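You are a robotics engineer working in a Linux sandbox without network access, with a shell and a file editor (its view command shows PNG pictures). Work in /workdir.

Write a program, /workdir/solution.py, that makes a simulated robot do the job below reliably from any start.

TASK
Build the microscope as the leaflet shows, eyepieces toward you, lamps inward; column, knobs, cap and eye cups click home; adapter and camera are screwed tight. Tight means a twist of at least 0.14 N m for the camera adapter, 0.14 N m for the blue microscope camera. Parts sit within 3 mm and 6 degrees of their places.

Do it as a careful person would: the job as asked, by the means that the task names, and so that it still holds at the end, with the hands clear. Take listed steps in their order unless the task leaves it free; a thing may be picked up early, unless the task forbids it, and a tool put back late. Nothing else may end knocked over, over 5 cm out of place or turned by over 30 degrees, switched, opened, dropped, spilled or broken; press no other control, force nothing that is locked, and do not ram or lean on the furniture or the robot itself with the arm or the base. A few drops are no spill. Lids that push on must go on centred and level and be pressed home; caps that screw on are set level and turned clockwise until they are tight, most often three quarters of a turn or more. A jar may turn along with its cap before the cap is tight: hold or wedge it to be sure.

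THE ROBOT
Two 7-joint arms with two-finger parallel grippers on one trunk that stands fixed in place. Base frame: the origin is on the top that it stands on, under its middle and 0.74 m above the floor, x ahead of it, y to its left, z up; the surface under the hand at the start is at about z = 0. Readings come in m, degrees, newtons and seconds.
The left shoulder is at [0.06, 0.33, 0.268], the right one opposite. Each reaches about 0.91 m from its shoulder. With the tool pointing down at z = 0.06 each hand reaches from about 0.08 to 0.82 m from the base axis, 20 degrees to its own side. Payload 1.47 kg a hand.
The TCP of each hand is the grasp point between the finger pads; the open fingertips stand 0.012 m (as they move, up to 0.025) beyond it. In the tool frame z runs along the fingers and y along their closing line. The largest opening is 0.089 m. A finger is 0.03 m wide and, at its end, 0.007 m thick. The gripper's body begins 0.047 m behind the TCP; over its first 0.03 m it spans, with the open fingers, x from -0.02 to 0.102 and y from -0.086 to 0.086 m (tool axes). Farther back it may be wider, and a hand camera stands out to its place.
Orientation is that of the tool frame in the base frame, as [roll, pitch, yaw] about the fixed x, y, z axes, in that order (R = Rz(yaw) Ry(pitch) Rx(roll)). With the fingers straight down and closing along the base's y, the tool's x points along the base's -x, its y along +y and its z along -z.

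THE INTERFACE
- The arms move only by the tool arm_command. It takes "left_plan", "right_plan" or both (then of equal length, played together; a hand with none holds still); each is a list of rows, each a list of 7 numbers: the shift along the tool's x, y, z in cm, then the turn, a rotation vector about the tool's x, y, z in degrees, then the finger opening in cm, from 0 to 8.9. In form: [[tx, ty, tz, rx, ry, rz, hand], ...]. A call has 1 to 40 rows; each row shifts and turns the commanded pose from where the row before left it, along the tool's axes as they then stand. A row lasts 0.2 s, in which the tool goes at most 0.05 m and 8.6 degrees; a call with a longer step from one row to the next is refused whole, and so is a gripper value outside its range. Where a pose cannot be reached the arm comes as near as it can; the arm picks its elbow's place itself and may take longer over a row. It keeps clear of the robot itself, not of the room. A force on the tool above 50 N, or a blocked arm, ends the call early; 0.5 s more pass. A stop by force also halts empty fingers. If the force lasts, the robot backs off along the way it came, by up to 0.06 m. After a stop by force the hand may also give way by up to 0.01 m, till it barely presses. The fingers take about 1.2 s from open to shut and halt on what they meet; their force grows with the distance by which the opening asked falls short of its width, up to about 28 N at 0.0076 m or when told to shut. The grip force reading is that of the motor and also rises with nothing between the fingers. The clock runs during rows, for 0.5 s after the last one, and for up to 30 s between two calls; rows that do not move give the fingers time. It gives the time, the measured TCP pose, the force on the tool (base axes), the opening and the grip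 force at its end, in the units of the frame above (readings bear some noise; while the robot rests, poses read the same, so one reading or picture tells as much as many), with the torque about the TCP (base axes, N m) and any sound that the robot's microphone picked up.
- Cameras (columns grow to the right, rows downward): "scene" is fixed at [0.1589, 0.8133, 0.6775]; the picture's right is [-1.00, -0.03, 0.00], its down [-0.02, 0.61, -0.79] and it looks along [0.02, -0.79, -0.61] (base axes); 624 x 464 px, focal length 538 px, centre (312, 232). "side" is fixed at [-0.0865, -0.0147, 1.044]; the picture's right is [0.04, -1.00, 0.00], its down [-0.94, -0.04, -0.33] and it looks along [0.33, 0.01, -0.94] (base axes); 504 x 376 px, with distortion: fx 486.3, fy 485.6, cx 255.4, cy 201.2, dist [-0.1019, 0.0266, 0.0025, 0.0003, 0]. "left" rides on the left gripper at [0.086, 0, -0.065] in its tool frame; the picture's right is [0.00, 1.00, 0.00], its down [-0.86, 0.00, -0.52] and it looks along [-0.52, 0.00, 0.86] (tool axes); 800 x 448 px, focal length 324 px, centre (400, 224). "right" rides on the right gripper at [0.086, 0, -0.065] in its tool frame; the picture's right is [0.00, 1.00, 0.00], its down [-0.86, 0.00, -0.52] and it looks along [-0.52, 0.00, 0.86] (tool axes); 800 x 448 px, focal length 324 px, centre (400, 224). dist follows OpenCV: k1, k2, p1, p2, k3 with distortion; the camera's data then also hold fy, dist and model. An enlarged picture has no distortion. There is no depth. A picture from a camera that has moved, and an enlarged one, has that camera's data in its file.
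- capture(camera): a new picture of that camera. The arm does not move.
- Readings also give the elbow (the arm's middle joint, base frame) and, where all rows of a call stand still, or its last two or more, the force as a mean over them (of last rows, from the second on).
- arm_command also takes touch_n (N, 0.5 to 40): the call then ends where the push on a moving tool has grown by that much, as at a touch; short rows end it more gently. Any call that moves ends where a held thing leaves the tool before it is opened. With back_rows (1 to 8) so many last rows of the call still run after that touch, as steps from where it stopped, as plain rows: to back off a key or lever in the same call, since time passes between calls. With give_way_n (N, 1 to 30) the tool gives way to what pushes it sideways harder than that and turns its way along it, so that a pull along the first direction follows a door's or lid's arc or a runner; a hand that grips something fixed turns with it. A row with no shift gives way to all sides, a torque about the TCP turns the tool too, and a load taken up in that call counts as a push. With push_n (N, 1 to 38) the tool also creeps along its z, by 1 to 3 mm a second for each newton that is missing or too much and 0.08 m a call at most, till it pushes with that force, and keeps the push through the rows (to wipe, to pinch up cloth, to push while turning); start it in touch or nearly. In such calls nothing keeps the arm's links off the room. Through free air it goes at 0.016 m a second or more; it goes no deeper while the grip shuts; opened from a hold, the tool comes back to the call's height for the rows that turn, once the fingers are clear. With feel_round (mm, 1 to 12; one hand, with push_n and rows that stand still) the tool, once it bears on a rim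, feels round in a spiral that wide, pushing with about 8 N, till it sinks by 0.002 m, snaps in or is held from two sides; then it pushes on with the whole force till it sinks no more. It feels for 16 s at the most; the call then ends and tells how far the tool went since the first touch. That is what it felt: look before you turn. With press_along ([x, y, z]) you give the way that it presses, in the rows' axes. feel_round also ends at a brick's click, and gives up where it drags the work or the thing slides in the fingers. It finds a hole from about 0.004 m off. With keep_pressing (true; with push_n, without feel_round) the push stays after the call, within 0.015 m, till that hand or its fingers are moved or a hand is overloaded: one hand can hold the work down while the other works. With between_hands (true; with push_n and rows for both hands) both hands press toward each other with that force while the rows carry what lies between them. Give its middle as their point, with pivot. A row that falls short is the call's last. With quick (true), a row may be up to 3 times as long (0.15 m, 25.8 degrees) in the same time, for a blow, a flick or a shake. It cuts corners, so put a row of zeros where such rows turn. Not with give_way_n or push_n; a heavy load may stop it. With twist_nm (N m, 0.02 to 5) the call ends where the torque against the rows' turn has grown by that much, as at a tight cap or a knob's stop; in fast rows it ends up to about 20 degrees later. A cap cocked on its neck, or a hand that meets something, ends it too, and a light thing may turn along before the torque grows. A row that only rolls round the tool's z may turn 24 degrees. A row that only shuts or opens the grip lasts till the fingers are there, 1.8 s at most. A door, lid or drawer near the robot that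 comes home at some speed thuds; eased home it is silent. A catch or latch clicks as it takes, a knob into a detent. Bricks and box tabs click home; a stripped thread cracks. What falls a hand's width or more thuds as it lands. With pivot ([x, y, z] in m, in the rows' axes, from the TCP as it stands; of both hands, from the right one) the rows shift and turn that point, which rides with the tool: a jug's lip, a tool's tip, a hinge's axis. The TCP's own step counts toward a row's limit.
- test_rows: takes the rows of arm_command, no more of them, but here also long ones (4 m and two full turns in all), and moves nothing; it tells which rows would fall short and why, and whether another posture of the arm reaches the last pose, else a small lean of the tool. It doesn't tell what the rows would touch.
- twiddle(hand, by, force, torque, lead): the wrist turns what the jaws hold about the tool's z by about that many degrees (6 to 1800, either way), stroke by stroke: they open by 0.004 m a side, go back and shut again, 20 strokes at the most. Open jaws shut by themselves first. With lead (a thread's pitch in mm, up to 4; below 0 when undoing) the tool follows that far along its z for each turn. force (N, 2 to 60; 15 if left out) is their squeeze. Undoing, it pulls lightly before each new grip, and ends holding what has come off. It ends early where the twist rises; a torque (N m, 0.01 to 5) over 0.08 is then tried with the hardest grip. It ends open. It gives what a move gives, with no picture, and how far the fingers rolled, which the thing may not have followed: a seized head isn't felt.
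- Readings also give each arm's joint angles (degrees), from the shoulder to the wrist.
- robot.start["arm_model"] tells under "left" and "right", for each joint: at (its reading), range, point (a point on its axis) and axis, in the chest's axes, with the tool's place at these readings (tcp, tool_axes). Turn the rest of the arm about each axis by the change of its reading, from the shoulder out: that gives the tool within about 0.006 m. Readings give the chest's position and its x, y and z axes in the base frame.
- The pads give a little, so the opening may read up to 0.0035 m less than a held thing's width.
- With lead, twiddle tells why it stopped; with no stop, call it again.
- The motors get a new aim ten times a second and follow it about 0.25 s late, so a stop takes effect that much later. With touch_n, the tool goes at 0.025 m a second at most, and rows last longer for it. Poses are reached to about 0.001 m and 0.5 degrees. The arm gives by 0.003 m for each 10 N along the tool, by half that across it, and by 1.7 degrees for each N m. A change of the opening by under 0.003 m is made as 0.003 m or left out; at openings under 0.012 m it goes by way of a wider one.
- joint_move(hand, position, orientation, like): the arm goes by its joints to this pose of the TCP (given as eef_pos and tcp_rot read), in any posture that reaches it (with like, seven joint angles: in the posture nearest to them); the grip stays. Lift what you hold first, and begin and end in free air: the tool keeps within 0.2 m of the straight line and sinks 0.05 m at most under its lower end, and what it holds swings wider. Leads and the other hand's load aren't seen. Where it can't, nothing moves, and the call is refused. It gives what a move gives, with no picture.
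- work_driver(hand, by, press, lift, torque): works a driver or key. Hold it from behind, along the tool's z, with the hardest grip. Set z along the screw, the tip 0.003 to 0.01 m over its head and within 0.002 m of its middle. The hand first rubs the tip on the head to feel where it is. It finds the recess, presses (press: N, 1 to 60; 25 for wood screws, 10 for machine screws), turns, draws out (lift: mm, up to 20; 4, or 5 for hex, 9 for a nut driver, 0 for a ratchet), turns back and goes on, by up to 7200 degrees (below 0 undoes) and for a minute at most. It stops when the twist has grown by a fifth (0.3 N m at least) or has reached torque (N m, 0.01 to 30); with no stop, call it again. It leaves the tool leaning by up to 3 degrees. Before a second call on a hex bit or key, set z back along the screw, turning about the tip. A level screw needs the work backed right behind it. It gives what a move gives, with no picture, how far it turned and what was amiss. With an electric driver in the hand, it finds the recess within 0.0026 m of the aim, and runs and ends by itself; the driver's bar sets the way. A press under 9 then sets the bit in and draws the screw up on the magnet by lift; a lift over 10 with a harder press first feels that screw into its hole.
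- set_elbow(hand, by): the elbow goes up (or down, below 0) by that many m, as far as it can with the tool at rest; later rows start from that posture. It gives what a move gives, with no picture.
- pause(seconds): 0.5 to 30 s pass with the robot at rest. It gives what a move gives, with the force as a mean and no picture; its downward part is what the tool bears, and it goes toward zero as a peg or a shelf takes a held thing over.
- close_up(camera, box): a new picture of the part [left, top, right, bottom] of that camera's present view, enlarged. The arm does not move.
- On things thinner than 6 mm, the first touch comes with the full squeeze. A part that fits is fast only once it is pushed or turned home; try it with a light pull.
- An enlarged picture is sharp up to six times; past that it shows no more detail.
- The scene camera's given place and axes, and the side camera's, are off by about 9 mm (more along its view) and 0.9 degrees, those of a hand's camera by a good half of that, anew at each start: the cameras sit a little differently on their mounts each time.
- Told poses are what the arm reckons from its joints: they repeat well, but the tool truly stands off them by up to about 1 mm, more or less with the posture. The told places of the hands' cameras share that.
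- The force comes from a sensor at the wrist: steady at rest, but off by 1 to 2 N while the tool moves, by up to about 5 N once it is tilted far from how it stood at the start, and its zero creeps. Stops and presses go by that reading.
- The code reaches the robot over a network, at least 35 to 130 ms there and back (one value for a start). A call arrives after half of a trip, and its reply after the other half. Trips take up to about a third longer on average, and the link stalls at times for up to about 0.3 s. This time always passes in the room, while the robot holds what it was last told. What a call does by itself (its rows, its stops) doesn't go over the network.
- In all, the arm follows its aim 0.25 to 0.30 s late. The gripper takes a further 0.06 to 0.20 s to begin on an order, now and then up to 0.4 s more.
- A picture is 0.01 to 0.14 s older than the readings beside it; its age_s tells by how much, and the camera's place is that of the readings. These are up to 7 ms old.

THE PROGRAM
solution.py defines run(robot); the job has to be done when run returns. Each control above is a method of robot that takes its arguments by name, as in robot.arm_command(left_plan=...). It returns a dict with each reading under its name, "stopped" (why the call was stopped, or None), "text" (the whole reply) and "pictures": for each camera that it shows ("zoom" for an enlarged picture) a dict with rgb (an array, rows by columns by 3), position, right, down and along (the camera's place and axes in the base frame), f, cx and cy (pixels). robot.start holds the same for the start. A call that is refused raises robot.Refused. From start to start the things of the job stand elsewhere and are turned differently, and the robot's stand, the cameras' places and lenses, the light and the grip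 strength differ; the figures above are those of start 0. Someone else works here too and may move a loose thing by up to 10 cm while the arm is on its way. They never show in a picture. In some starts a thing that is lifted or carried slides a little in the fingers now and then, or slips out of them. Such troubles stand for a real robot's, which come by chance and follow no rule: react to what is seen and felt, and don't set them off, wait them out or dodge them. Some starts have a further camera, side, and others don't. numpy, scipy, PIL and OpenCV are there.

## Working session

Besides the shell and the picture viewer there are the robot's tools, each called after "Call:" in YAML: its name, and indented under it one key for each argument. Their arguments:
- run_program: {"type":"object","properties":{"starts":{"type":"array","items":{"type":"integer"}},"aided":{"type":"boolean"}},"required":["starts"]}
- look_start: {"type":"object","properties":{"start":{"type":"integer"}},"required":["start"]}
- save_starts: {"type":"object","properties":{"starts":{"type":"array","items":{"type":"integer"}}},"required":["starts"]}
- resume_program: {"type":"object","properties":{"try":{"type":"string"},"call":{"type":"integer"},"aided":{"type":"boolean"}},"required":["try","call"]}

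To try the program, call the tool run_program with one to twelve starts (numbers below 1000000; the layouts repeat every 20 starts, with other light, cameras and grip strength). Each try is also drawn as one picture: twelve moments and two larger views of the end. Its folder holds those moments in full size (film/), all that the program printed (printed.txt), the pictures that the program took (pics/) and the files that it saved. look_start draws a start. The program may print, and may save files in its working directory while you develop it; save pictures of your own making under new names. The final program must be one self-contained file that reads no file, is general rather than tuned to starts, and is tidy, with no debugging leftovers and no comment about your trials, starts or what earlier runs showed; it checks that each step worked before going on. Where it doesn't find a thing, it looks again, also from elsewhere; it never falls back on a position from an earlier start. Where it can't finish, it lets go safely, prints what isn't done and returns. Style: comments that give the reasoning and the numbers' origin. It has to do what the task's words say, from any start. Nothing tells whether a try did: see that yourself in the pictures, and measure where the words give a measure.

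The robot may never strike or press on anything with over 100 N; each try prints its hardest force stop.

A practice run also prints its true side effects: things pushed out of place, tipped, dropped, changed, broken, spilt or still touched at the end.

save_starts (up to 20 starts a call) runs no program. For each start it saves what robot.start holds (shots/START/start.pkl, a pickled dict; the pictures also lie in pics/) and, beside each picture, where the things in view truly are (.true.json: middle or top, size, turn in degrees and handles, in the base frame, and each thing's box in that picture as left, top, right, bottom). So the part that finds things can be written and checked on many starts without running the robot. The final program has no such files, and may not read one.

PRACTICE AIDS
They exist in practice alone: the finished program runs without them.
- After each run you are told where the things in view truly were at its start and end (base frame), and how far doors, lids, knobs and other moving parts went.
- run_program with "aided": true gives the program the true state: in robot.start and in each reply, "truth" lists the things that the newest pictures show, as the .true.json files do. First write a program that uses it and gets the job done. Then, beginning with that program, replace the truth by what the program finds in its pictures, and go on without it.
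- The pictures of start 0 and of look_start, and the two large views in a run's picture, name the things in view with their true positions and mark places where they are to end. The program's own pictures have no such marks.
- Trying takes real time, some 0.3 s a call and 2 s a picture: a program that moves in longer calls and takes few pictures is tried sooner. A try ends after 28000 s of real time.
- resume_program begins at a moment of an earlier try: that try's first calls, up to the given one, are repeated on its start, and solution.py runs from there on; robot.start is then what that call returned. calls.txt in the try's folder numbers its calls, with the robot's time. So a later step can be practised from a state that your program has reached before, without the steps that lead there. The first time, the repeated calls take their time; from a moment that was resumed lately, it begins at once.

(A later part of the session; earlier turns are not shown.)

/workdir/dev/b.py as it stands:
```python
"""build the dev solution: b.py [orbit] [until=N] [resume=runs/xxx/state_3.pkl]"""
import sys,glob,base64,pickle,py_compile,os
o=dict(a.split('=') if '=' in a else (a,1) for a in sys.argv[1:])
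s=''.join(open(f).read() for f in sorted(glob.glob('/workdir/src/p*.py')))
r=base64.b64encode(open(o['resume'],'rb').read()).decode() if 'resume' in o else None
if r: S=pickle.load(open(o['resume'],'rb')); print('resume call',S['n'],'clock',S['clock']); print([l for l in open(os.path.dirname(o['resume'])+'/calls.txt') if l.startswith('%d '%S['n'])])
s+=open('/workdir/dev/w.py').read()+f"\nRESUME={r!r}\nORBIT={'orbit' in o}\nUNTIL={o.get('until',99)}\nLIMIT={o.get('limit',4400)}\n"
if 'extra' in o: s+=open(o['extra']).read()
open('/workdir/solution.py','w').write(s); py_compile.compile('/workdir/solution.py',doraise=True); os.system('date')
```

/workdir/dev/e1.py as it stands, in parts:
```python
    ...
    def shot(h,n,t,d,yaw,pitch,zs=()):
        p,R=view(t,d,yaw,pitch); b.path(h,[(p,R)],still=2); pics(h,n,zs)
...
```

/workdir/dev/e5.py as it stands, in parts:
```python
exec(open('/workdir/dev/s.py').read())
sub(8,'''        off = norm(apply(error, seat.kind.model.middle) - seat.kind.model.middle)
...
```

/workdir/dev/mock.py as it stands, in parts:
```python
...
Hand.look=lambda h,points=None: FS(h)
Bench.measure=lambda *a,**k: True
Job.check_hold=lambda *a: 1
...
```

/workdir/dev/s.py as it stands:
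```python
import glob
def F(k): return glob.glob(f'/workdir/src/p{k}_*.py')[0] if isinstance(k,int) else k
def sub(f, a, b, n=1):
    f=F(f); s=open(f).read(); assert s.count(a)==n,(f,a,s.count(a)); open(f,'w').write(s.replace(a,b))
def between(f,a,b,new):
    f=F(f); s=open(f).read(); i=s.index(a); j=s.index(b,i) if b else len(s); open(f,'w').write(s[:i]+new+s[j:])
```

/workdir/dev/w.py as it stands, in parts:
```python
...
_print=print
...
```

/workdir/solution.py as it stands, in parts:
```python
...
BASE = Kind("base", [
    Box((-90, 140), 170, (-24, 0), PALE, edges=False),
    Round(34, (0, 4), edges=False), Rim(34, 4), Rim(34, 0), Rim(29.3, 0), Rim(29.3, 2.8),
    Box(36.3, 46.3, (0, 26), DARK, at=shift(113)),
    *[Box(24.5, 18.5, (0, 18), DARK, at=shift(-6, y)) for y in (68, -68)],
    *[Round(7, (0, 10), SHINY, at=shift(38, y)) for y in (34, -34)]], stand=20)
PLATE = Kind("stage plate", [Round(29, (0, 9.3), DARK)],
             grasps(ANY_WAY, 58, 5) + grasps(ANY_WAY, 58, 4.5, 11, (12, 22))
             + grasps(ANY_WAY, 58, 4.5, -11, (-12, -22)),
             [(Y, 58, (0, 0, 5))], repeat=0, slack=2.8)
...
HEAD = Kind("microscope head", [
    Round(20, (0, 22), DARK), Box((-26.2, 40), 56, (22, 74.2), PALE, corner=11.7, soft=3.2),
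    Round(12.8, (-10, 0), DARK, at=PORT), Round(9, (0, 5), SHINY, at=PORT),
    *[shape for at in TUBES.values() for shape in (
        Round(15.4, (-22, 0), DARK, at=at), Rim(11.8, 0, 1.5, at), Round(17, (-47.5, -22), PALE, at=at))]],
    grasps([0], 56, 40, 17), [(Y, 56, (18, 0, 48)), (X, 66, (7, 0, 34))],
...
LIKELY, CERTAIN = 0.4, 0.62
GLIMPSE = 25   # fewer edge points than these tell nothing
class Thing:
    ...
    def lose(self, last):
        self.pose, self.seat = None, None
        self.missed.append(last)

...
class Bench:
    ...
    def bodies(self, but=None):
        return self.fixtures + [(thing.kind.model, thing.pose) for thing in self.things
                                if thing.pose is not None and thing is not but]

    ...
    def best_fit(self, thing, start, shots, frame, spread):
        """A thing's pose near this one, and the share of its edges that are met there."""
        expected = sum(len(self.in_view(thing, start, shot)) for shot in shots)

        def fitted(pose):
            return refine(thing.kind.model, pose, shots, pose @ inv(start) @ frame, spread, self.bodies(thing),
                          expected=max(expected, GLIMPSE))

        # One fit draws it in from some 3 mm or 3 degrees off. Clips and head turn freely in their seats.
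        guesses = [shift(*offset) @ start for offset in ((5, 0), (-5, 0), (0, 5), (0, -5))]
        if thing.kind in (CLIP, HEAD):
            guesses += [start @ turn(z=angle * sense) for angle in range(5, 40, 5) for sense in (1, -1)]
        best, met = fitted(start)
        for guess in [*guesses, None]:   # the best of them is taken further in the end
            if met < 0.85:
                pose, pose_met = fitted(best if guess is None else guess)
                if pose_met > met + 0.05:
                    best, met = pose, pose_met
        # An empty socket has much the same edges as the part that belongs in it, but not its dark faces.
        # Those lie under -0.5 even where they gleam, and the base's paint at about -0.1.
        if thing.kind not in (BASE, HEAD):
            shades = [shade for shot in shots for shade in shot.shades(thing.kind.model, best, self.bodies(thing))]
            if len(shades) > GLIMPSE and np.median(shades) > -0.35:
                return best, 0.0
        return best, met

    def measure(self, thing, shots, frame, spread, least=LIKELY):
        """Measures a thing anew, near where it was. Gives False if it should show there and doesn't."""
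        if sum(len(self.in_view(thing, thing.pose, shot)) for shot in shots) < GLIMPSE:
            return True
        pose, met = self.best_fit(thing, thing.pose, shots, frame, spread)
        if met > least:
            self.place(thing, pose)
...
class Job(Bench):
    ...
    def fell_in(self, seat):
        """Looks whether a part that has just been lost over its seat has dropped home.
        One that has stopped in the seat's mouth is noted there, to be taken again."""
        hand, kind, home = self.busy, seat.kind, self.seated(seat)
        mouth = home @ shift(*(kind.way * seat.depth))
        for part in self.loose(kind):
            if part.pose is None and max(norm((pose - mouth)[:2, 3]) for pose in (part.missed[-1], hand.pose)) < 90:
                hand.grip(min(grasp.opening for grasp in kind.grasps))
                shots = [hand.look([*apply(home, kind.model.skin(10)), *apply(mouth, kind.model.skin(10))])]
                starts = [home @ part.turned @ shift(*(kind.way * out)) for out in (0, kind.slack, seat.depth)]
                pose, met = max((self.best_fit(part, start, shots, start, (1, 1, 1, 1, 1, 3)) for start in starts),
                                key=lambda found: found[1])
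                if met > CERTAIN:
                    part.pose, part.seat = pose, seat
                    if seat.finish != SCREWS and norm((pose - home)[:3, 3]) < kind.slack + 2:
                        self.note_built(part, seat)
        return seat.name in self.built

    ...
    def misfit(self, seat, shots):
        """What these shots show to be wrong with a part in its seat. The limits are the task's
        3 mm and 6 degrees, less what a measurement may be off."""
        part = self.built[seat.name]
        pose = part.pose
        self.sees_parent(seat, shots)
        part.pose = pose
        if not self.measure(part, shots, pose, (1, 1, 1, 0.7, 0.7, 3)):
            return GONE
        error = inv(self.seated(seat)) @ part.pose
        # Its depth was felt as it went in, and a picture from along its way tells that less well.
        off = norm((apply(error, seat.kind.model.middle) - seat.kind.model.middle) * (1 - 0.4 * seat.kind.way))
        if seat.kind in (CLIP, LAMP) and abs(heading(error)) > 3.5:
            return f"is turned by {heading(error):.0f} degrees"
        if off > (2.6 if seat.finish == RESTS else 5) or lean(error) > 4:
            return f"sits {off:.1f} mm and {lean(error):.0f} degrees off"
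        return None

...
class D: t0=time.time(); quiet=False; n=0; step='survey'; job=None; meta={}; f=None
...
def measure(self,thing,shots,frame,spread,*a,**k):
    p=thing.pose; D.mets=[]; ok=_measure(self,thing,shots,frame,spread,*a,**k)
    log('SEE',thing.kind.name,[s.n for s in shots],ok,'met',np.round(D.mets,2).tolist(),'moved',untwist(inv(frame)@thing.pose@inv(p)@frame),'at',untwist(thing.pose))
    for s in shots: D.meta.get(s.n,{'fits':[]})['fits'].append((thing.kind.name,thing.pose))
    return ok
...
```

```bash
cd /workdir; cat > /tmp/e.py <<'E'
exec(open('/workdir/dev/s.py').read())
sub(7,'''        # An empty socket has much the same edges as the part that belongs in it, but not its dark faces.
        # Those lie under -0.5 even where they gleam, and the base's paint at about -0.1.
        if thing.kind not in (BASE, HEAD):
            shades = [shade for shot in shots for shade in shot.shades(thing.kind.model, best, self.bodies(thing))]
            if len(shades) > GLIMPSE and np.median(shades) > -0.35:
                return best, 0.0
        return best, met
''','''        return best, met

    def too_pale(self, thing, pose, shots):
        """Whether it's too light here for the thing's dark faces. An empty seat has much the same edges as the
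        part that belongs in it, but pale paint lies at about -0.1, and dark faces under -0.4 even where they gleam."""
        shades = [shade for shot in shots for shade in shot.shades(thing.kind.model, pose, self.bodies(thing))]
        return len(shades) > GLIMPSE and np.median(shades) > -0.3
''')
sub(8,"                if met > CERTAIN:\n                    part.pose, part.seat = pose, seat","                if met > CERTAIN and not self.too_pale(part, pose, shots):\n                    part.pose, part.seat = pose, seat")
sub(8,"        if not self.measure(part, shots, pose, (1, 1, 1, 0.7, 0.7, 3)):\n","        if not self.measure(part, shots, pose, (1, 1, 1, 0.7, 0.7, 3)) or self.too_pale(part, part.pose, shots):\n")
E
python3 /tmp/e.py; sed -i 's/^Bench.measure=lambda \*a,\*\*k: True/Bench.measure=lambda *a,**k: True; Bench.too_pale=lambda *a: False/' dev/mock.py; awk 'length>120' src/*; python3 dev/b.py until=1 limit=1200; python3 -c "import ast;ast.parse(open('/workdir/solution.py').read())"
```

```text
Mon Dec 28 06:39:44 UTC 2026
```

Call:
run_program:
  starts: [45]

```text
start 45: the program ran to its end; ended at 155 s after 69 calls; force stops 0; side effects: none; picture: runs/049_start45/film.png
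truly, at the start (base frame, m): stage plate middle [0.199, 0.257, 0.009], turned -98.0 degrees; stage clip middle [0.203, 0.335, 0.019], turned -90.0 degrees; stage clip middle [0.203, 0.39, 0.019], turned -90.0 degrees; spot lamp middle [0.272, -0.158, 0.045], turned -90.0 degrees; spot lamp middle [0.272, -0.224, 0.045], turned -90.0 degrees; height spacer middle [0.3, 0.232, 0.025], turned -63.0 degrees; focus arm middle [0.34, 0.314, 0.026], turned -90.0 degrees; objective lens middle [0.388, -0.052, 0.03], turned -96.0 degrees; microscope head middle [0.379, -0.178, 0.056], turned -90.0 degrees; eyepiece middle [0.198, -0.148, 0.03], turned -90.0 degrees; eyepiece middle [0.198, -0.214, 0.03], turned -90.0 degrees; microscope column middle [0.37, 0.402, 0.093], turned -90.0 degrees; focus knob middle [0.19, -0.075, 0.021], turned 0.0 degrees; focus knob middle [0.256, -0.065, 0.021], turned 0.0 degrees; column cap middle [0.373, 0.247, 0.011], turned -92.0 degrees; rubber eye cup middle [0.204, -0.28, 0.013], turned -86.0 degrees
truly, at the end (base frame, m): stage plate middle [0.26, 0.09, 0.029], turned -98.0 degrees; stage clip middle [0.203, 0.335, 0.019], turned -90.0 degrees; stage clip middle [0.203, 0.39, 0.019], turned -90.0 degrees; spot lamp middle [0.272, -0.158, 0.045], turned -90.0 degrees; spot lamp middle [0.272, -0.224, 0.045], turned -90.0 degrees; height spacer middle [0.3, 0.232, 0.025], turned -63.0 degrees; focus arm middle [0.34, 0.314, 0.026], turned -90.0 degrees; objective lens middle [0.388, -0.052, 0.03], turned -96.0 degrees; microscope head middle [0.379, -0.178, 0.056], turned -90.0 degrees; eyepiece middle [0.198, -0.148, 0.03], turned -90.0 degrees; eyepiece middle [0.198, -0.214, 0.03], turned -90.0 degrees; microscope column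 middle [0.37, 0.402, 0.093], turned -90.0 degrees; focus knob middle [0.19, -0.075, 0.021], turned 0.0 degrees; focus knob middle [0.256, -0.065, 0.021], turned 0.0 degrees; column cap middle [0.373, 0.247, 0.011], turned -92.0 degrees; rubber eye cup middle [0.204, -0.28, 0.013], turned -86.0 degrees
done [] []
```

```bash
cd /workdir; awk '$1>=45' runs/049_start45/log.txt | cut -c1-220
```

```text
45    l 1  t114 p [289.5  93.7 248.3] y60 F [ 0.1 -0.3  0.3] M [0.04, 0.01, 0.0] w72.1    
46    l swing  t117 p [198.  261.6 101.7] y-60 F [0.8 0.1 1. ] M [-0.03, 0.1, 0.02] w72.1 q [ 56 -40 -21 170 -20  72  -7]  
47 SEE stage plate [47] True met [0.98] moved [-0.2  0.   0.2  0.  -0.  -0. ] at [199.4 257.9   4.2   0.   -0.    0.1]
48    l 17 {'touch_n': 6} t122 p [198.  260.9  33.4] y-60 F [ 0.6 -0.3  0.7] M [0.03, 0.07, -0.01] w72.1    
49 SEE stage plate [49] True met [0.95] moved [-0.8  0.9 -0.2 -0.  -0.  -0. ] at [198.7 258.7   4.   -0.   -0.    0.1]
49 SEE stage plate [47, 49] True met [0.94] moved [ 0.4 -0.6  0.2 -0.  -0.   0. ] at [199.1 258.1   4.1  -0.   -0.    0.1]
50    l 3  t123 p [196.8 261.5  32.9] y-60 F [ 0.4 -0.2  0.6] M [0.02, 0.04, -0.01] w72.1    
51    l 1  t125 p [196.6 261.7  33. ] y-60 F [ 0.1 -0.2  0.8] M [0.0, 0.02, -0.02] w57.6    
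52    l 4 {'touch_n': 25} t127 p [196.8 261.8  40.5] y-60 F [0.7 0.  0.7] M [-0.03, 0.09, 0.01] w57.6    
53    l 4  t129 p [196.6 261.8  81.3] y-60 F [ 0.5 -0.1  0.3] M [0.0, 0.06, 0.0] w57.6    
54    l swing  t130 p [257.6  94.4 146.6] y-60 F [ 0.4 -0.2  0.3] M [0.01, 0.05, -0.01] w57.6 q [ 51  -7   1 137  -3  71  -7]  
55 SEE base [55] True met [0.92] moved [ 0.  -0.1 -0.3  0.  -0.   0.1] at [260.2  91.1  23.7   0.   -0.   -0.1]
56    l 3  t132 p [258.7  96.2 141.3] y-60 F [0.4 0.  0.1] M [-0.01, 0.06, 0.0] w57.6    
57    l 16 {'touch_n': 6} t136 p [257.9  94.3  75.2] y-60 F [ 0.8 -0.1  0.6] M [0.0, 0.1, 0.01] w57.6    
58 SEE base [55, 58] True met [0.74, 0.36, 0.29, 0.35, 0.45, 0.74] moved [-0.1  0.  -0.1  0.  -0.   0.1] at [260.2  91.1  23.6   0.   -0.1  -0. ]
58 HOLD 58 [0.98] moved [-0.4  0.1 -0.3  0.   0.4 -0. ]
59    l 5 {'touch_n': 5} t139 p [258.6  94.5  67.2] y-60 F [ 0.9 -0.1  0.5] M [-0.02, 0.12, 0.02] w57.6    
59    in  off [ 0.3 -0.1 15.1]
64 CREEP [ 0.4 -0.2  0. ] -> [0.1 0.3 0. ] 0.4 p [258.3  95.   58.5] F [ 0.9 -0.8  0.5]
65    l 15 {'touch_n': 8} t149 p [258.1  94.8  53.3] y-60 F [ 0.1 -0.4  1.6] M [0.02, 0.1, 0.02] w57.6    ['TOUCH']
65    out off [-0.2  0.2  1.2]
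66    l 1  t150 p [258.1  94.9  53.2] y-60 F [ 0.8 -0.4  1. ] M [0.03, 0.09, 0.0] w70.4    
67    l 5  t152 p [258.4  94.8 123.4] y-60 F [ 0.2 -0.1  0.8] M [-0.02, 0.01, -0.02] w70.4    
68 SEE base [68] True met [0.88] moved [-0.5 -0.2 -0.3  0.  -0.  -0.2] at [259.7  90.9  23.7   0.   -0.   -0.2]
68 SEE stage plate [68] True met [0.96] moved [-0.2  0.1 -0.3 -0.8 -0.6 -0. ] at [259.8  91.4  23.7  -0.8  -0.6  -0. ]
68 FIT None [ 0.1  0.5 -0.1 -0.8 -0.6  0.2] 
69    l swing  t155 p [299.5 620.2 350.3] y50 F [ 0.2  0.1 -0.1] M [-0.01, 0.03, 0.0] w70.4 q [-49 -20  -1 116   0  83   0]  
69 PRINT done [] []
```

```bash
cd /workdir; cat dev/b.py; sed -n 50,58p runs/048_start45/calls.txt | cut -c1-200; cat > dev/x45.py <<'E'
_begin=begin
def begin(robot):
    J=_begin(robot); D.n=54; h=J.hands[0]; J.busy=h; h.opening=58; p=[t for t in J.things if t.kind is PLATE][0]; p.source=p.pose; p.lose(h.pose); return J
E
python3 dev/b.py until=1 limit=1000 resume=runs/048_start45/state_0.pkl extra=dev/x45.py; tail -5 solution.py
```

```text
"""build the dev solution: b.py [orbit] [until=N] [resume=runs/xxx/state_3.pkl]"""
import sys,glob,base64,pickle,py_compile,os
o=dict(a.split('=') if '=' in a else (a,1) for a in sys.argv[1:])
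s=''.join(open(f).read() for f in sorted(glob.glob('/workdir/src/p*.py')))
r=base64.b64encode(open(o['resume'],'rb').read()).decode() if 'resume' in o else None
if r: S=pickle.load(open(o['resume'],'rb')); print('resume call',S['n'],'clock',S['clock']); print([l for l in open(os.path.dirname(o['resume'])+'/calls.txt') if l.startswith('%d '%S['n'])])
s+=open('/workdir/dev/w.py').read()+f"\nRESUME={r!r}\nORBIT={'orbit' in o}\nUNTIL={o.get('until',99)}\nLIMIT={o.get('limit',4400)}\n"
if 'extra' in o: s+=open(o['extra']).read()
open('/workdir/solution.py','w').write(s); py_compile.compile('/workdir/solution.py',doraise=True); os.system('date')
50 122.7 s arm_command
51 124.2 s arm_command
52 126.3 s arm_command
53 127.9 s joint_move
54 129.1 s arm_command
55 131.2 s arm_command
56 131.3 s close_up
57 134.3 s arm_command
58 136.0 s joint_move
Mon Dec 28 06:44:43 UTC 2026
resume call 44 clock 81.0
['44 81.2 s close_up\n']
UNTIL=1
LIMIT=1000
_begin=begin
def begin(robot):
    J=_begin(robot); D.n=54; h=J.hands[0]; J.busy=h; h.opening=58; p=[t for t in J.things if t.kind is PLATE][0]; p.source=p.pose; p.lose(h.pose); return J
```

Call:
resume_program:
  try: "048_start45"
  call: 54

```text
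start 45: the program ran to its end; ended at 255 s after 58 calls; force stops 0; side effects: none; picture: runs/050_start45/film.png
truly, at the start (base frame, m): stage plate middle [0.199, 0.257, 0.009], turned -98.0 degrees; stage clip middle [0.203, 0.335, 0.019], turned -90.0 degrees; stage clip middle [0.203, 0.39, 0.019], turned -90.0 degrees; spot lamp middle [0.272, -0.158, 0.045], turned -90.0 degrees; spot lamp middle [0.272, -0.224, 0.045], turned -90.0 degrees; height spacer middle [0.3, 0.232, 0.025], turned -63.0 degrees; focus arm middle [0.34, 0.314, 0.026], turned -90.0 degrees; objective lens middle [0.388, -0.052, 0.03], turned -96.0 degrees; microscope head middle [0.379, -0.178, 0.056], turned -90.0 degrees; eyepiece middle [0.198, -0.148, 0.03], turned -90.0 degrees; eyepiece middle [0.198, -0.214, 0.03], turned -90.0 degrees; microscope column middle [0.37, 0.402, 0.093], turned -90.0 degrees; focus knob middle [0.19, -0.075, 0.021], turned 0.0 degrees; focus knob middle [0.256, -0.065, 0.021], turned 0.0 degrees; column cap middle [0.373, 0.247, 0.011], turned -92.0 degrees; rubber eye cup middle [0.204, -0.28, 0.013], turned -86.0 degrees
truly, at the end (base frame, m): stage plate middle [0.26, 0.09, 0.029], turned -148.0 degrees; stage clip middle [0.203, 0.335, 0.019], turned -90.0 degrees; stage clip middle [0.203, 0.39, 0.019], turned -90.0 degrees; spot lamp middle [0.272, -0.158, 0.045], turned -90.0 degrees; spot lamp middle [0.272, -0.224, 0.045], turned -90.0 degrees; height spacer middle [0.301, 0.235, 0.025], turned -61.0 degrees; focus arm middle [0.34, 0.314, 0.026], turned -90.0 degrees; objective lens middle [0.388, -0.052, 0.03], turned -96.0 degrees; microscope head middle [0.379, -0.178, 0.056], turned -90.0 degrees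; eyepiece middle [0.198, -0.148, 0.03], turned -90.0 degrees; eyepiece middle [0.198, -0.214, 0.03], turned -90.0 degrees; microscope column middle [0.37, 0.402, 0.093], turned -90.0 degrees; focus knob middle [0.19, -0.075, 0.021], turned 0.0 degrees; focus knob middle [0.256, -0.065, 0.021], turned 0.0 degrees; column cap middle [0.373, 0.247, 0.011], turned -92.0 degrees; rubber eye cup middle [0.204, -0.28, 0.013], turned -86.0 degrees
done [] []
```

```bash
cd /workdir; cat runs/050_start45/log.txt | cut -c1-220
```

```text
44 resumed at clock 81.0 129.1
54 ===== 0 stage plate real 0
55    l 1  t131 p [259.8 135.9 142.5] y-59 F [0.7 0.1 0.7] M [-0.03, 0.08, 0.01] w72.4    
56 FELL False [0.49, 0.5, 0.39, 0.44, 0.58, 0.65, 0.5, 0.63, 0.43, 0.44, 0.66, 0.67, 0.5, 0.68, 0.48, 0.44, 0.62, 0.7]
57    l 1  t134 p [259.9 135.7 142.5] y-59 F [0.8 0.  0.7] M [-0.01, 0.1, 0.01] w88.7    
58    l swing  t138 p [300.   26.6 279.4] y90 F [0.4 0.  0.6] M [-0.02, 0.05, 0.01] w88.7 q [ 54   5   8 103 -15 100 153]  ['LIKE [ 61.   5.   0. 103. -15. 100. 152.]']
60    l swing  t140 p [230.   96.3 279.7] y90 F [ 0.2 -0.5  0.8] M [0.03, 0.02, -0.01] w88.7 q [ 45 -14  19 122 -10  99 153]  
62    l swing  t141 p [300.3 166.3 279.5] y90 F [ 0.  -0.3  1.2] M [-0.03, -0.01, -0.03] w88.7 q [ 48 -18   2 127 -19  95 143]  
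63 FIND stage plate [array([302.8, 177. ,  23.5, -42. ,  42.3,  81.5])] [(0.75, 0.91, 54), (0.75, 0.91, 126), (0.75, 0.76, 126), (0.75, 0.76, 54)]
63 CHOSE left lean 6/60 w 58 yaw 89 to -90 1.5s
64    l 1  t154 p [300.  165.9 279.5] y90 F [-0.1 -0.6  1.2] M [0.0, -0.02, -0.03] w66.0    
65    l swing  t156 p [302.6 193.1 114.1] y89 F [-0.2  0.1  0.4] M [-0.01, -0.05, -0.01] w66.0 q [ 32 -26   1 161  -6  47 126]  
66 SEE stage plate [66] True met [0.85, 0.88, 0.86, 0.94] moved [-0.8 -1.2 -0.8 -1.3 -0.1  0.1] at [302.  175.8  22.7 -43.2  43.2  81.2]
67    l 17 {'touch_n': 6} t160 p [302.9 191.3  42.9] y89 F [ 0.5 -0.2  0.3] M [0.03, 0.07, 0.0] w66.0    
68 SEE stage plate [68] True met [1.0] moved [-0.2 -0.9 -0.2  1.5 -0.5  0.7] at [301.8 174.9  22.5 -42.7  41.5  82. ]
68 SEE stage plate [66, 68] True met [0.86] moved [ 0.   0.3 -0.5  8.5  0.6 -0.7] at [301.8 175.2  22.  -35.4  35.6  83.7]
69    l 5  t162 p [301.6 187.3  44.4] y89 F [0.2 0.2 0.6] M [-0.04, 0.03, -0.01] w66.0    
70    l 1  t164 p [301.6 187.3  44.5] y89 F [0.3 0.  0.9] M [-0.03, 0.04, 0.0] w58.0    
71    l 4 {'touch_n': 25} t166 p [301.2 187.3  52.9] y89 F [ 0.1 -0.4  0.3] M [0.05, 0.01, -0.01] w58.0    
72    l 5  t171 p [301.6 187.5 132.8] y89 F [-0.4  0.2  0. ] M [-0.02, -0.07, -0.03] w58.0    
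73    l swing  t175 p [294.  297.1 267.8] y3 F [ 1.4 -0.6 -0.1] M [0.07, 0.2, -0.09] w58.0 q [-29 -24  22 131  15 102  -6]  
74    l swing  t179 p [287.  405.8 268.6] y-90 F [ 0.7 -2.1 -1.6] M [-0.08, 0.08, -0.01] w58.0 q [ -91  -16   35  134   36  114 -154]  ['LIKE [ -97.  -17.   40.  134.   36.  115. -156.]']
75    l 40 {'touch_n': 15} t187 p [287.  404.4 110.5] y-90 F [ 0.7 -2.1 -1.1] M [-0.01, 0.08, -0.01] w58.0    
76    l 13 {'touch_n': 15} t191 p [287.1 403.7  66.9] y-90 F [ 0.8 -2.  -1.7] M [-0.09, 0.08, -0.02] w58.0    
77 HOLD 77 [0.72, 1.0] moved [ 0.9  0.   1.5 -0.  -5.2 -0. ]
78    l 9 {'touch_n': 6} t193 p [286.6 406.5  39.3] y-90 F [ 1.1 -1.9 -1.3] M [-0.09, 0.09, -0.06] w58.0    
78    in  off [ 0.1 -0.5 11.1]
83 CREEP [-0.5  0.   0. ] -> [0.6 0.5 0. ] 0.5 p [287.7 407.   30.7] F [ 0.5 -2.2 -1.9]
84    l 11 {'touch_n': 8} t203 p [287.8 407.   26.4] y-90 F [ 1.  -2.8 -1.3] M [-0.05, 0.09, -0.05] w58.0    ['TOUCH']
84    out off [-0.4  0.7 -1.8]
85    l 1  t204 p [287.7 407.   26.3] y-90 F [ 0.8 -2.4 -1. ] M [-0.07, 0.08, -0.03] w63.6    
86    l 5  t206 p [287.4 406.3  96.1] y-90 F [ 1.1 -2.5 -1.4] M [-0.12, 0.1, -0.08] w63.6    
86 CHOSE left lean 0/0 w 58 yaw -120 to -90 3.1s
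87    l 1  t210 p [287.4 406.2  96.3] y-90 F [ 1.2 -2.2 -0.9] M [-0.07, 0.1, -0.08] w71.6    
88    l 8  t213 p [287.4 406.  256.2] y-90 F [ 1.5 -2.2 -1.1] M [-0.1, 0.12, -0.12] w71.6    
89    l swing  t215 p [286.7 398.  178.1] y-120 F [ 0.6 -0.1  0.8] M [0.02, 0.08, 0.0] w71.6 q [ -16  -48    0  164    0   64 -136]  
90    l 5  t217 p [286.9 397.5  98.8] y-120 F [ 0.5 -0.2  0.4] M [0.04, 0.06, 0.0] w71.6    
91 SEE stage plate [91] True met [0.99] moved [ 0.7  1.4 -0.3  0.  -0.   0. ] at [287.8 398.6   3.7   0.    0.  -90. ]
92    l 18 {'touch_n': 6} t221 p [288.  397.9  27.9] y-120 F [ 0.7 -0.1  0.9] M [0.01, 0.1, 0.0] w71.6    
93 SEE stage plate [93] True met [0.98] moved [ 0.5  0.1 -0.4 -0.  -0.  -0. ] at [288.3 398.7   3.3   0.   -0.  -90. ]
93 SEE stage plate [91, 93] True met [0.97] moved [-0.3  0.   0.1  0.  -0.  -0. ] at [287.9 398.7   3.5   0.   -0.  -90. ]
94    l 1  t223 p [288.1 397.9  28.2] y-120 F [0.7 0.1 1.2] M [-0.01, 0.1, 0.0] w57.1    
95    l 4 {'touch_n': 25} t225 p [288.3 398.   36.1] y-120 F [0.8 0.  0.4] M [0.0, 0.12, -0.01] w57.1    
96    l 8  t228 p [288.7 397.4 195.9] y-120 F [0.6 0.2 0. ] M [-0.02, 0.08, -0.01] w57.1    
97    l swing  t230 p [260.4  91.2 142.4] y-90 F [ 0.9 -0.2  0.4] M [0.03, 0.12, -0.01] w57.1 q [ 49 -24   1 156   0  49 -40]  
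98 SEE base [98] True met [0.85] moved [-0.  -0.2 -0.6 -0.  -0.   0.1] at [260.1  91.   23.4  -0.   -0.   -0.1]
99    l 3  t232 p [259.6  90.6 137.2] y-90 F [0.6 0.  0.2] M [0.0, 0.09, 0.0] w57.1    
100    l 17 {'touch_n': 6} t236 p [260.5  90.8  69.6] y-91 F [ 0.4 -0.2  0.3] M [0.04, 0.05, 0.0] w57.1    
101 SEE base [98, 101] True met [0.89] moved [-0.1  0.  -0.   0.  -0.  -0. ] at [260.   91.   23.4   0.   -0.   -0.2]
101 HOLD 101 [0.9] moved [-0.4  0.1 -0.   0.   0.3 -0. ]
102    l 5 {'touch_n': 5} t238 p [259.9  89.8  62.7] y-90 F [ 0.3 -0.1  0.4] M [0.02, 0.04, -0.01] w57.1    
102    in  off [ 0.1 -0.3 14.6]
107 CREEP [-0.1 -0.3 -0. ] -> [0.6 0.  0. ] 0.0 p [260.6  90.1  54.1] F [ 0.  -0.2  0.3]
108    l 15 {'touch_n': 8} t248 p [260.4  89.9  50.3] y-90 F [-0.1  0.1  1.5] M [0.07, 0.08, 0.0] w57.1    ['TOUCH']
108    out off [0.3 0.2 2.2]
109    l 1  t249 p [260.4  89.9  50.3] y-90 F [ 0.6 -0.4  0.9] M [0.06, 0.08, -0.01] w70.4    
110    l 5  t251 p [260.6  90.1 120.1] y-90 F [ 0.5 -0.3  0.8] M [0.06, 0.07, 0.0] w70.4    
111 SEE base [111] True met [0.87] moved [ 0.   0.  -0.4  0.  -0.   0. ] at [260.   91.1  23.6   0.   -0.   -0.1]
111 SEE stage plate [111] True met [0.81, 0.42, 0.69, 0.82, 0.67, 0.86] moved [-0.6  0.1  0.5  0.3  0.7 -0. ] at [259.7  91.   24.5   0.3   0.7  -0.2]
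111 FIT None [-0.3 -0.1  0.9  0.3  0.7 -0. ] 
112    l swing  t255 p [299.5 620.8 349.6] y50 F [ 0.4 -0.4  0.6] M [0.06, 0.05, 0.0] w70.4 q [-50 -20  -1 117   0  83   0]  
112 PRINT done [] []
```

```bash
cd /workdir; rm -rf src_049; cp -r src src_049; cat > dev/xt.py <<'E'
_run=run
def run(robot):
    t=time.time(); _run(robot); _print('began',time.strftime('%T',time.gmtime(t)),'ended',time.strftime('%T',time.gmtime()),'calls',D.n)
E
python3 dev/b.py limit=35 extra=dev/xt.py
```

```text
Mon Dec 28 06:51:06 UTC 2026
```

Call:
run_program:
  starts: [0,1,2,3,4,5,6,7]
  aided: true

```text
start 0: the program ran to its end; ended at 27 s after 12 calls; force stops 0; side effects: none; picture: runs/051_start0/film.png
truly, at the start (base frame, m): stage plate middle [0.199, 0.269, 0.009], turned -99.0 degrees; stage clip middle [0.203, 0.335, 0.019], turned -90.0 degrees; stage clip middle [0.203, 0.39, 0.019], turned -90.0 degrees; spot lamp middle [0.272, -0.158, 0.045], turned -90.0 degrees; spot lamp middle [0.272, -0.224, 0.045], turned -90.0 degrees; height spacer middle [0.272, 0.239, 0.025], turned -91.0 degrees; focus arm middle [0.34, 0.314, 0.026], turned -90.0 degrees; objective lens middle [0.381, -0.056, 0.03], turned -87.0 degrees; microscope head middle [0.379, -0.178, 0.056], turned -90.0 degrees; eyepiece middle [0.198, -0.148, 0.03], turned -90.0 degrees; eyepiece middle [0.198, -0.214, 0.03], turned -90.0 degrees; microscope column middle [0.37, 0.402, 0.093], turned -90.0 degrees; focus knob middle [0.19, -0.075, 0.021], turned 0.0 degrees; focus knob middle [0.256, -0.065, 0.021], turned 0.0 degrees; column cap middle [0.348, 0.223, 0.011], turned -83.0 degrees; rubber eye cup middle [0.209, -0.273, 0.013], turned -88.0 degrees
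truly, at the end (base frame, m): stage plate middle [0.199, 0.269, 0.009], turned -99.0 degrees; stage clip middle [0.203, 0.335, 0.019], turned -90.0 degrees; stage clip middle [0.203, 0.39, 0.019], turned -90.0 degrees; spot lamp middle [0.272, -0.158, 0.045], turned -90.0 degrees; spot lamp middle [0.272, -0.224, 0.045], turned -90.0 degrees; height spacer middle [0.272, 0.239, 0.025], turned -91.0 degrees; focus arm middle [0.34, 0.314, 0.026], turned -90.0 degrees; objective lens middle [0.381, -0.056, 0.03], turned -87.0 degrees; microscope head middle [0.379, -0.178, 0.056], turned -90.0 degrees; eyepiece middle [0.198, -0.148, 0.03], turned -90.0 degrees; eyepiece middle [0.198, -0.214, 0.03], turned -90.0 degrees; microscope column middle [0.37, 0.402, 0.093], turned -90.0 degrees; focus knob middle [0.19, -0.075, 0.021], turned 0.0 degrees; focus knob middle [0.256, -0.065, 0.021], turned 0.0 degrees; column cap middle [0.348, 0.223, 0.011], turned -83.0 degrees; rubber eye cup middle [0.209, -0.273, 0.013], turned -88.0 degrees
FAILED survey RuntimeError('out of real time')
began 06:51:38 ended 06:52:14 calls 12

start 1: the program ran to its end; ended at 28 s after 12 calls; force stops 0; side effects: none; picture: runs/051_start1/film.png
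truly, at the start (base frame, m): stage plate middle [0.211, 0.248, 0.009], turned -90.0 degrees; stage clip middle [0.203, 0.335, 0.019], turned -90.0 degrees; stage clip middle [0.203, 0.39, 0.019], turned -90.0 degrees; spot lamp middle [0.272, -0.158, 0.045], turned -90.0 degrees; spot lamp middle [0.272, -0.224, 0.045], turned -90.0 degrees; height spacer middle [0.283, 0.237, 0.025], turned -74.0 degrees; focus arm middle [0.34, 0.314, 0.026], turned -90.0 degrees; objective lens middle [0.381, -0.051, 0.03], turned -90.0 degrees; microscope head middle [0.379, -0.178, 0.056], turned -90.0 degrees; eyepiece middle [0.198, -0.148, 0.03], turned -90.0 degrees; eyepiece middle [0.198, -0.214, 0.03], turned -90.0 degrees; microscope column middle [0.37, 0.402, 0.093], turned -90.0 degrees; focus knob middle [0.19, -0.075, 0.021], turned 0.0 degrees; focus knob middle [0.256, -0.065, 0.021], turned 0.0 degrees; column cap middle [0.364, 0.221, 0.011], turned -92.0 degrees; rubber eye cup middle [0.217, -0.287, 0.013], turned -93.0 degrees
truly, at the end (base frame, m): stage plate middle [0.211, 0.248, 0.009], turned -90.0 degrees; stage clip middle [0.203, 0.335, 0.019], turned -90.0 degrees; stage clip middle [0.203, 0.39, 0.019], turned -90.0 degrees; spot lamp middle [0.272, -0.158, 0.045], turned -90.0 degrees; spot lamp middle [0.272, -0.224, 0.045], turned -90.0 degrees; height spacer middle [0.283, 0.237, 0.025], turned -74.0 degrees; focus arm middle [0.34, 0.314, 0.026], turned -90.0 degrees; objective lens middle [0.381, -0.051, 0.03], turned -90.0 degrees; microscope head middle [0.379, -0.178, 0.056], turned -90.0 degrees; eyepiece middle [0.198, -0.148, 0.03], turned -90.0 degrees; eyepiece middle [0.198, -0.214, 0.03], turned -90.0 degrees; microscope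 column middle [0.37, 0.402, 0.093], turned -90.0 degrees; focus knob middle [0.19, -0.075, 0.021], turned 0.0 degrees; focus knob middle [0.256, -0.065, 0.021], turned 0.0 degrees; column cap middle [0.364, 0.221, 0.011], turned -92.0 degrees; rubber eye cup middle [0.217, -0.287, 0.013], turned -93.0 degrees
FAILED survey RuntimeError('out of real time')
began 06:52:13 ended 06:52:50 calls 12

start 2: the program ran to its end; ended at 25 s after 13 calls; force stops 0; side effects: none; picture: runs/051_start2/film.png
truly, at the start (base frame, m): stage plate middle [0.205, 0.25, 0.009], turned -90.0 degrees; stage clip middle [0.203, 0.335, 0.019], turned -90.0 degrees; stage clip middle [0.203, 0.39, 0.019], turned -90.0 degrees; spot lamp middle [0.272, -0.158, 0.045], turned -90.0 degrees; spot lamp middle [0.272, -0.224, 0.045], turned -90.0 degrees; height spacer middle [0.268, 0.243, 0.025], turned -93.0 degrees; focus arm middle [0.34, 0.314, 0.026], turned -90.0 degrees; objective lens middle [0.387, -0.062, 0.03], turned -93.0 degrees; microscope head middle [0.379, -0.178, 0.056], turned -90.0 degrees; eyepiece middle [0.198, -0.148, 0.03], turned -90.0 degrees; eyepiece middle [0.198, -0.214, 0.03], turned -90.0 degrees; microscope column middle [0.37, 0.402, 0.093], turned -90.0 degrees; focus knob middle [0.19, -0.075, 0.021], turned 0.0 degrees; focus knob middle [0.256, -0.065, 0.021], turned 0.0 degrees; column cap middle [0.351, 0.241, 0.011], turned -76.0 degrees; rubber eye cup middle [0.198, -0.292, 0.013], turned -90.0 degrees
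truly, at the end (base frame, m): stage plate middle [0.205, 0.25, 0.009], turned -90.0 degrees; stage clip middle [0.203, 0.335, 0.019], turned -90.0 degrees; stage clip middle [0.203, 0.39, 0.019], turned -90.0 degrees; spot lamp middle [0.272, -0.158, 0.045], turned -90.0 degrees; spot lamp middle [0.272, -0.224, 0.045], turned -90.0 degrees; height spacer middle [0.268, 0.243, 0.025], turned -93.0 degrees; focus arm middle [0.34, 0.314, 0.026], turned -90.0 degrees; objective lens middle [0.387, -0.062, 0.03], turned -93.0 degrees; microscope head middle [0.379, -0.178, 0.056], turned -90.0 degrees; eyepiece middle [0.198, -0.148, 0.03], turned -90.0 degrees; eyepiece middle [0.198, -0.214, 0.03], turned -90.0 degrees; microscope column middle [0.37, 0.402, 0.093], turned -90.0 degrees; focus knob middle [0.19, -0.075, 0.021], turned 0.0 degrees; focus knob middle [0.256, -0.065, 0.021], turned 0.0 degrees; column cap middle [0.351, 0.241, 0.011], turned -76.0 degrees; rubber eye cup middle [0.198, -0.292, 0.013], turned -90.0 degrees
FAILED survey RuntimeError('out of real time')
began 06:52:11 ended 06:52:47 calls 13

start 3: the program ran to its end; ended at 27 s after 12 calls; force stops 0; side effects: none; picture: runs/051_start3/film.png
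truly, at the start (base frame, m): stage plate middle [0.203, 0.263, 0.009], turned -75.0 degrees; stage clip middle [0.203, 0.335, 0.019], turned -90.0 degrees; stage clip middle [0.203, 0.39, 0.019], turned -90.0 degrees; spot lamp middle [0.272, -0.158, 0.045], turned -90.0 degrees; spot lamp middle [0.272, -0.224, 0.045], turned -90.0 degrees; height spacer middle [0.307, 0.234, 0.025], turned -103.0 degrees; focus arm middle [0.34, 0.314, 0.026], turned -90.0 degrees; objective lens middle [0.39, -0.073, 0.03], turned -91.0 degrees; microscope head middle [0.379, -0.178, 0.056], turned -90.0 degrees; eyepiece middle [0.198, -0.148, 0.03], turned -90.0 degrees; eyepiece middle [0.198, -0.214, 0.03], turned -90.0 degrees; microscope column middle [0.37, 0.402, 0.093], turned -90.0 degrees; focus knob middle [0.19, -0.075, 0.021], turned 0.0 degrees; focus knob middle [0.256, -0.065, 0.021], turned 0.0 degrees; column cap middle [0.374, 0.231, 0.011], turned -101.0 degrees; rubber eye cup middle [0.198, -0.292, 0.013], turned -90.0 degrees
truly, at the end (base frame, m): stage plate middle [0.203, 0.263, 0.009], turned -75.0 degrees; stage clip middle [0.203, 0.335, 0.019], turned -90.0 degrees; stage clip middle [0.203, 0.39, 0.019], turned -90.0 degrees; spot lamp middle [0.272, -0.158, 0.045], turned -90.0 degrees; spot lamp middle [0.272, -0.224, 0.045], turned -90.0 degrees; height spacer middle [0.307, 0.234, 0.025], turned -103.0 degrees; focus arm middle [0.34, 0.314, 0.026], turned -90.0 degrees; objective lens middle [0.39, -0.073, 0.03], turned -91.0 degrees; microscope head middle [0.379, -0.178, 0.056], turned -90.0 degrees; eyepiece middle [0.198, -0.148, 0.03], turned -90.0 degrees; eyepiece middle [0.198, -0.214, 0.03], turned -90.0 degrees; microscope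 column middle [0.37, 0.402, 0.093], turned -90.0 degrees; focus knob middle [0.19, -0.075, 0.021], turned 0.0 degrees; focus knob middle [0.256, -0.065, 0.021], turned 0.0 degrees; column cap middle [0.374, 0.231, 0.011], turned -101.0 degrees; rubber eye cup middle [0.198, -0.292, 0.013], turned -90.0 degrees
FAILED survey RuntimeError('out of real time')
began 06:51:40 ended 06:52:17 calls 12

start 4: the program ran to its end; ended at 29 s after 12 calls; force stops 0; side effects: none; picture: runs/051_start4/film.png
truly, at the start (base frame, m): stage plate middle [0.198, 0.255, 0.009], turned -84.0 degrees; stage clip middle [0.203, 0.335, 0.019], turned -90.0 degrees; stage clip middle [0.203, 0.39, 0.019], turned -90.0 degrees; spot lamp middle [0.272, -0.158, 0.045], turned -90.0 degrees; spot lamp middle [0.272, -0.224, 0.045], turned -90.0 degrees; height spacer middle [0.288, 0.24, 0.025], turned -88.0 degrees; focus arm middle [0.34, 0.314, 0.026], turned -90.0 degrees; objective lens middle [0.386, -0.082, 0.03], turned -89.0 degrees; microscope head middle [0.379, -0.178, 0.056], turned -90.0 degrees; eyepiece middle [0.198, -0.148, 0.03], turned -90.0 degrees; eyepiece middle [0.198, -0.214, 0.03], turned -90.0 degrees; microscope column middle [0.37, 0.402, 0.093], turned -90.0 degrees; focus knob middle [0.19, -0.075, 0.021], turned 0.0 degrees; focus knob middle [0.256, -0.065, 0.021], turned 0.0 degrees; column cap middle [0.353, 0.225, 0.011], turned -69.0 degrees; rubber eye cup middle [0.198, -0.292, 0.013], turned -90.0 degrees
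truly, at the end (base frame, m): stage plate middle [0.198, 0.255, 0.009], turned -84.0 degrees; stage clip middle [0.203, 0.335, 0.019], turned -90.0 degrees; stage clip middle [0.203, 0.39, 0.019], turned -90.0 degrees; spot lamp middle [0.272, -0.158, 0.045], turned -90.0 degrees; spot lamp middle [0.272, -0.224, 0.045], turned -90.0 degrees; height spacer middle [0.288, 0.24, 0.025], turned -88.0 degrees; focus arm middle [0.34, 0.314, 0.026], turned -90.0 degrees; objective lens middle [0.386, -0.082, 0.03], turned -89.0 degrees; microscope head middle [0.379, -0.178, 0.056], turned -90.0 degrees; eyepiece middle [0.198, -0.148, 0.03], turned -90.0 degrees; eyepiece middle [0.198, -0.214, 0.03], turned -90.0 degrees; microscope column middle [0.37, 0.402, 0.093], turned -90.0 degrees; focus knob middle [0.19, -0.075, 0.021], turned 0.0 degrees; focus knob middle [0.256, -0.065, 0.021], turned 0.0 degrees; column cap middle [0.353, 0.225, 0.011], turned -69.0 degrees; rubber eye cup middle [0.198, -0.292, 0.013], turned -90.0 degrees
FAILED survey RuntimeError('out of real time')
began 06:52:08 ended 06:52:46 calls 12

start 5: the program ran to its end; ended at 26 s after 11 calls; force stops 0; side effects: none; picture: runs/051_start5/film.png
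truly, at the start (base frame, m): stage plate middle [0.199, 0.256, 0.009], turned -98.0 degrees; stage clip middle [0.203, 0.335, 0.019], turned -90.0 degrees; stage clip middle [0.203, 0.39, 0.019], turned -90.0 degrees; spot lamp middle [0.272, -0.158, 0.045], turned -90.0 degrees; spot lamp middle [0.272, -0.224, 0.045], turned -90.0 degrees; height spacer middle [0.3, 0.232, 0.025], turned -63.0 degrees; focus arm middle [0.34, 0.314, 0.026], turned -90.0 degrees; objective lens middle [0.388, -0.052, 0.03], turned -96.0 degrees; microscope head middle [0.379, -0.178, 0.056], turned -90.0 degrees; eyepiece middle [0.198, -0.148, 0.03], turned -90.0 degrees; eyepiece middle [0.198, -0.214, 0.03], turned -90.0 degrees; microscope column middle [0.37, 0.402, 0.093], turned -90.0 degrees; focus knob middle [0.19, -0.075, 0.021], turned 0.0 degrees; focus knob middle [0.256, -0.065, 0.021], turned 0.0 degrees; column cap middle [0.373, 0.247, 0.011], turned -92.0 degrees; rubber eye cup middle [0.204, -0.28, 0.013], turned -86.0 degrees
truly, at the end (base frame, m): stage plate middle [0.199, 0.256, 0.009], turned -98.0 degrees; stage clip middle [0.203, 0.335, 0.019], turned -90.0 degrees; stage clip middle [0.203, 0.39, 0.019], turned -90.0 degrees; spot lamp middle [0.272, -0.158, 0.045], turned -90.0 degrees; spot lamp middle [0.272, -0.224, 0.045], turned -90.0 degrees; height spacer middle [0.3, 0.232, 0.025], turned -63.0 degrees; focus arm middle [0.34, 0.314, 0.026], turned -90.0 degrees; objective lens middle [0.388, -0.052, 0.03], turned -96.0 degrees; microscope head middle [0.379, -0.178, 0.056], turned -90.0 degrees; eyepiece middle [0.198, -0.148, 0.03], turned -90.0 degrees; eyepiece middle [0.198, -0.214, 0.03], turned -90.0 degrees; microscope column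 middle [0.37, 0.402, 0.093], turned -90.0 degrees; focus knob middle [0.19, -0.075, 0.021], turned 0.0 degrees; focus knob middle [0.256, -0.065, 0.021], turned 0.0 degrees; column cap middle [0.373, 0.247, 0.011], turned -92.0 degrees; rubber eye cup middle [0.204, -0.28, 0.013], turned -86.0 degrees
FAILED survey RuntimeError('out of real time')
began 06:51:39 ended 06:52:16 calls 11

start 6: the program ran to its end; ended at 27 s after 12 calls; force stops 0; side effects: none; picture: runs/051_start6/film.png
truly, at the start (base frame, m): stage plate middle [0.204, 0.253, 0.009], turned -83.0 degrees; stage clip middle [0.203, 0.335, 0.019], turned -90.0 degrees; stage clip middle [0.203, 0.39, 0.019], turned -90.0 degrees; spot lamp middle [0.272, -0.158, 0.045], turned -90.0 degrees; spot lamp middle [0.272, -0.224, 0.045], turned -90.0 degrees; height spacer middle [0.295, 0.234, 0.025], turned -81.0 degrees; focus arm middle [0.34, 0.314, 0.026], turned -90.0 degrees; objective lens middle [0.388, -0.069, 0.03], turned -85.0 degrees; microscope head middle [0.379, -0.178, 0.056], turned -90.0 degrees; eyepiece middle [0.198, -0.148, 0.03], turned -90.0 degrees; eyepiece middle [0.198, -0.214, 0.03], turned -90.0 degrees; microscope column middle [0.37, 0.402, 0.093], turned -90.0 degrees; focus knob middle [0.19, -0.075, 0.021], turned 0.0 degrees; focus knob middle [0.256, -0.065, 0.021], turned 0.0 degrees; column cap middle [0.391, 0.241, 0.011], turned -72.0 degrees; rubber eye cup middle [0.211, -0.28, 0.013], turned -101.0 degrees
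truly, at the end (base frame, m): stage plate middle [0.204, 0.253, 0.009], turned -83.0 degrees; stage clip middle [0.203, 0.335, 0.019], turned -90.0 degrees; stage clip middle [0.203, 0.39, 0.019], turned -90.0 degrees; spot lamp middle [0.272, -0.158, 0.045], turned -90.0 degrees; spot lamp middle [0.272, -0.224, 0.045], turned -90.0 degrees; height spacer middle [0.295, 0.234, 0.025], turned -81.0 degrees; focus arm middle [0.34, 0.314, 0.026], turned -90.0 degrees; objective lens middle [0.388, -0.069, 0.03], turned -85.0 degrees; microscope head middle [0.379, -0.178, 0.056], turned -90.0 degrees; eyepiece middle [0.198, -0.148, 0.03], turned -90.0 degrees; eyepiece middle [0.198, -0.214, 0.03], turned -90.0 degrees; microscope column middle [0.37, 0.402, 0.093], turned -90.0 degrees; focus knob middle [0.19, -0.075, 0.021], turned 0.0 degrees; focus knob middle [0.256, -0.065, 0.021], turned 0.0 degrees; column cap middle [0.391, 0.241, 0.011], turned -72.0 degrees; rubber eye cup middle [0.211, -0.28, 0.013], turned -101.0 degrees
FAILED survey RuntimeError('out of real time')
began 06:52:13 ended 06:52:49 calls 12

start 7: the program ran to its end; ended at 25 s after 12 calls; force stops 0; side effects: none; picture: runs/051_start7/film.png
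truly, at the start (base frame, m): stage plate middle [0.212, 0.252, 0.009], turned -92.0 degrees; stage clip middle [0.203, 0.335, 0.019], turned -90.0 degrees; stage clip middle [0.203, 0.39, 0.019], turned -90.0 degrees; spot lamp middle [0.272, -0.158, 0.045], turned -90.0 degrees; spot lamp middle [0.272, -0.224, 0.045], turned -90.0 degrees; height spacer middle [0.29, 0.225, 0.025], turned -99.0 degrees; focus arm middle [0.34, 0.314, 0.026], turned -90.0 degrees; objective lens middle [0.39, -0.058, 0.03], turned -90.0 degrees; microscope head middle [0.379, -0.178, 0.056], turned -90.0 degrees; eyepiece middle [0.198, -0.148, 0.03], turned -90.0 degrees; eyepiece middle [0.198, -0.214, 0.03], turned -90.0 degrees; microscope column middle [0.37, 0.402, 0.093], turned -90.0 degrees; focus knob middle [0.19, -0.075, 0.021], turned 0.0 degrees; focus knob middle [0.256, -0.065, 0.021], turned 0.0 degrees; column cap middle [0.402, 0.233, 0.011], turned -92.0 degrees; rubber eye cup middle [0.2, -0.281, 0.013], turned -98.0 degrees
truly, at the end (base frame, m): stage plate middle [0.212, 0.252, 0.009], turned -92.0 degrees; stage clip middle [0.203, 0.335, 0.019], turned -90.0 degrees; stage clip middle [0.203, 0.39, 0.019], turned -90.0 degrees; spot lamp middle [0.272, -0.158, 0.045], turned -90.0 degrees; spot lamp middle [0.272, -0.224, 0.045], turned -90.0 degrees; height spacer middle [0.29, 0.225, 0.025], turned -99.0 degrees; focus arm middle [0.34, 0.314, 0.026], turned -90.0 degrees; objective lens middle [0.39, -0.058, 0.03], turned -90.0 degrees; microscope head middle [0.379, -0.178, 0.056], turned -90.0 degrees; eyepiece middle [0.198, -0.148, 0.03], turned -90.0 degrees; eyepiece middle [0.198, -0.214, 0.03], turned -90.0 degrees; microscope column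 middle [0.37, 0.402, 0.093], turned -90.0 degrees; focus knob middle [0.19, -0.075, 0.021], turned 0.0 degrees; focus knob middle [0.256, -0.065, 0.021], turned 0.0 degrees; column cap middle [0.402, 0.233, 0.011], turned -92.0 degrees; rubber eye cup middle [0.2, -0.281, 0.013], turned -98.0 degrees
FAILED survey RuntimeError('out of real time')
began 06:51:42 ended 06:52:18 calls 12
```

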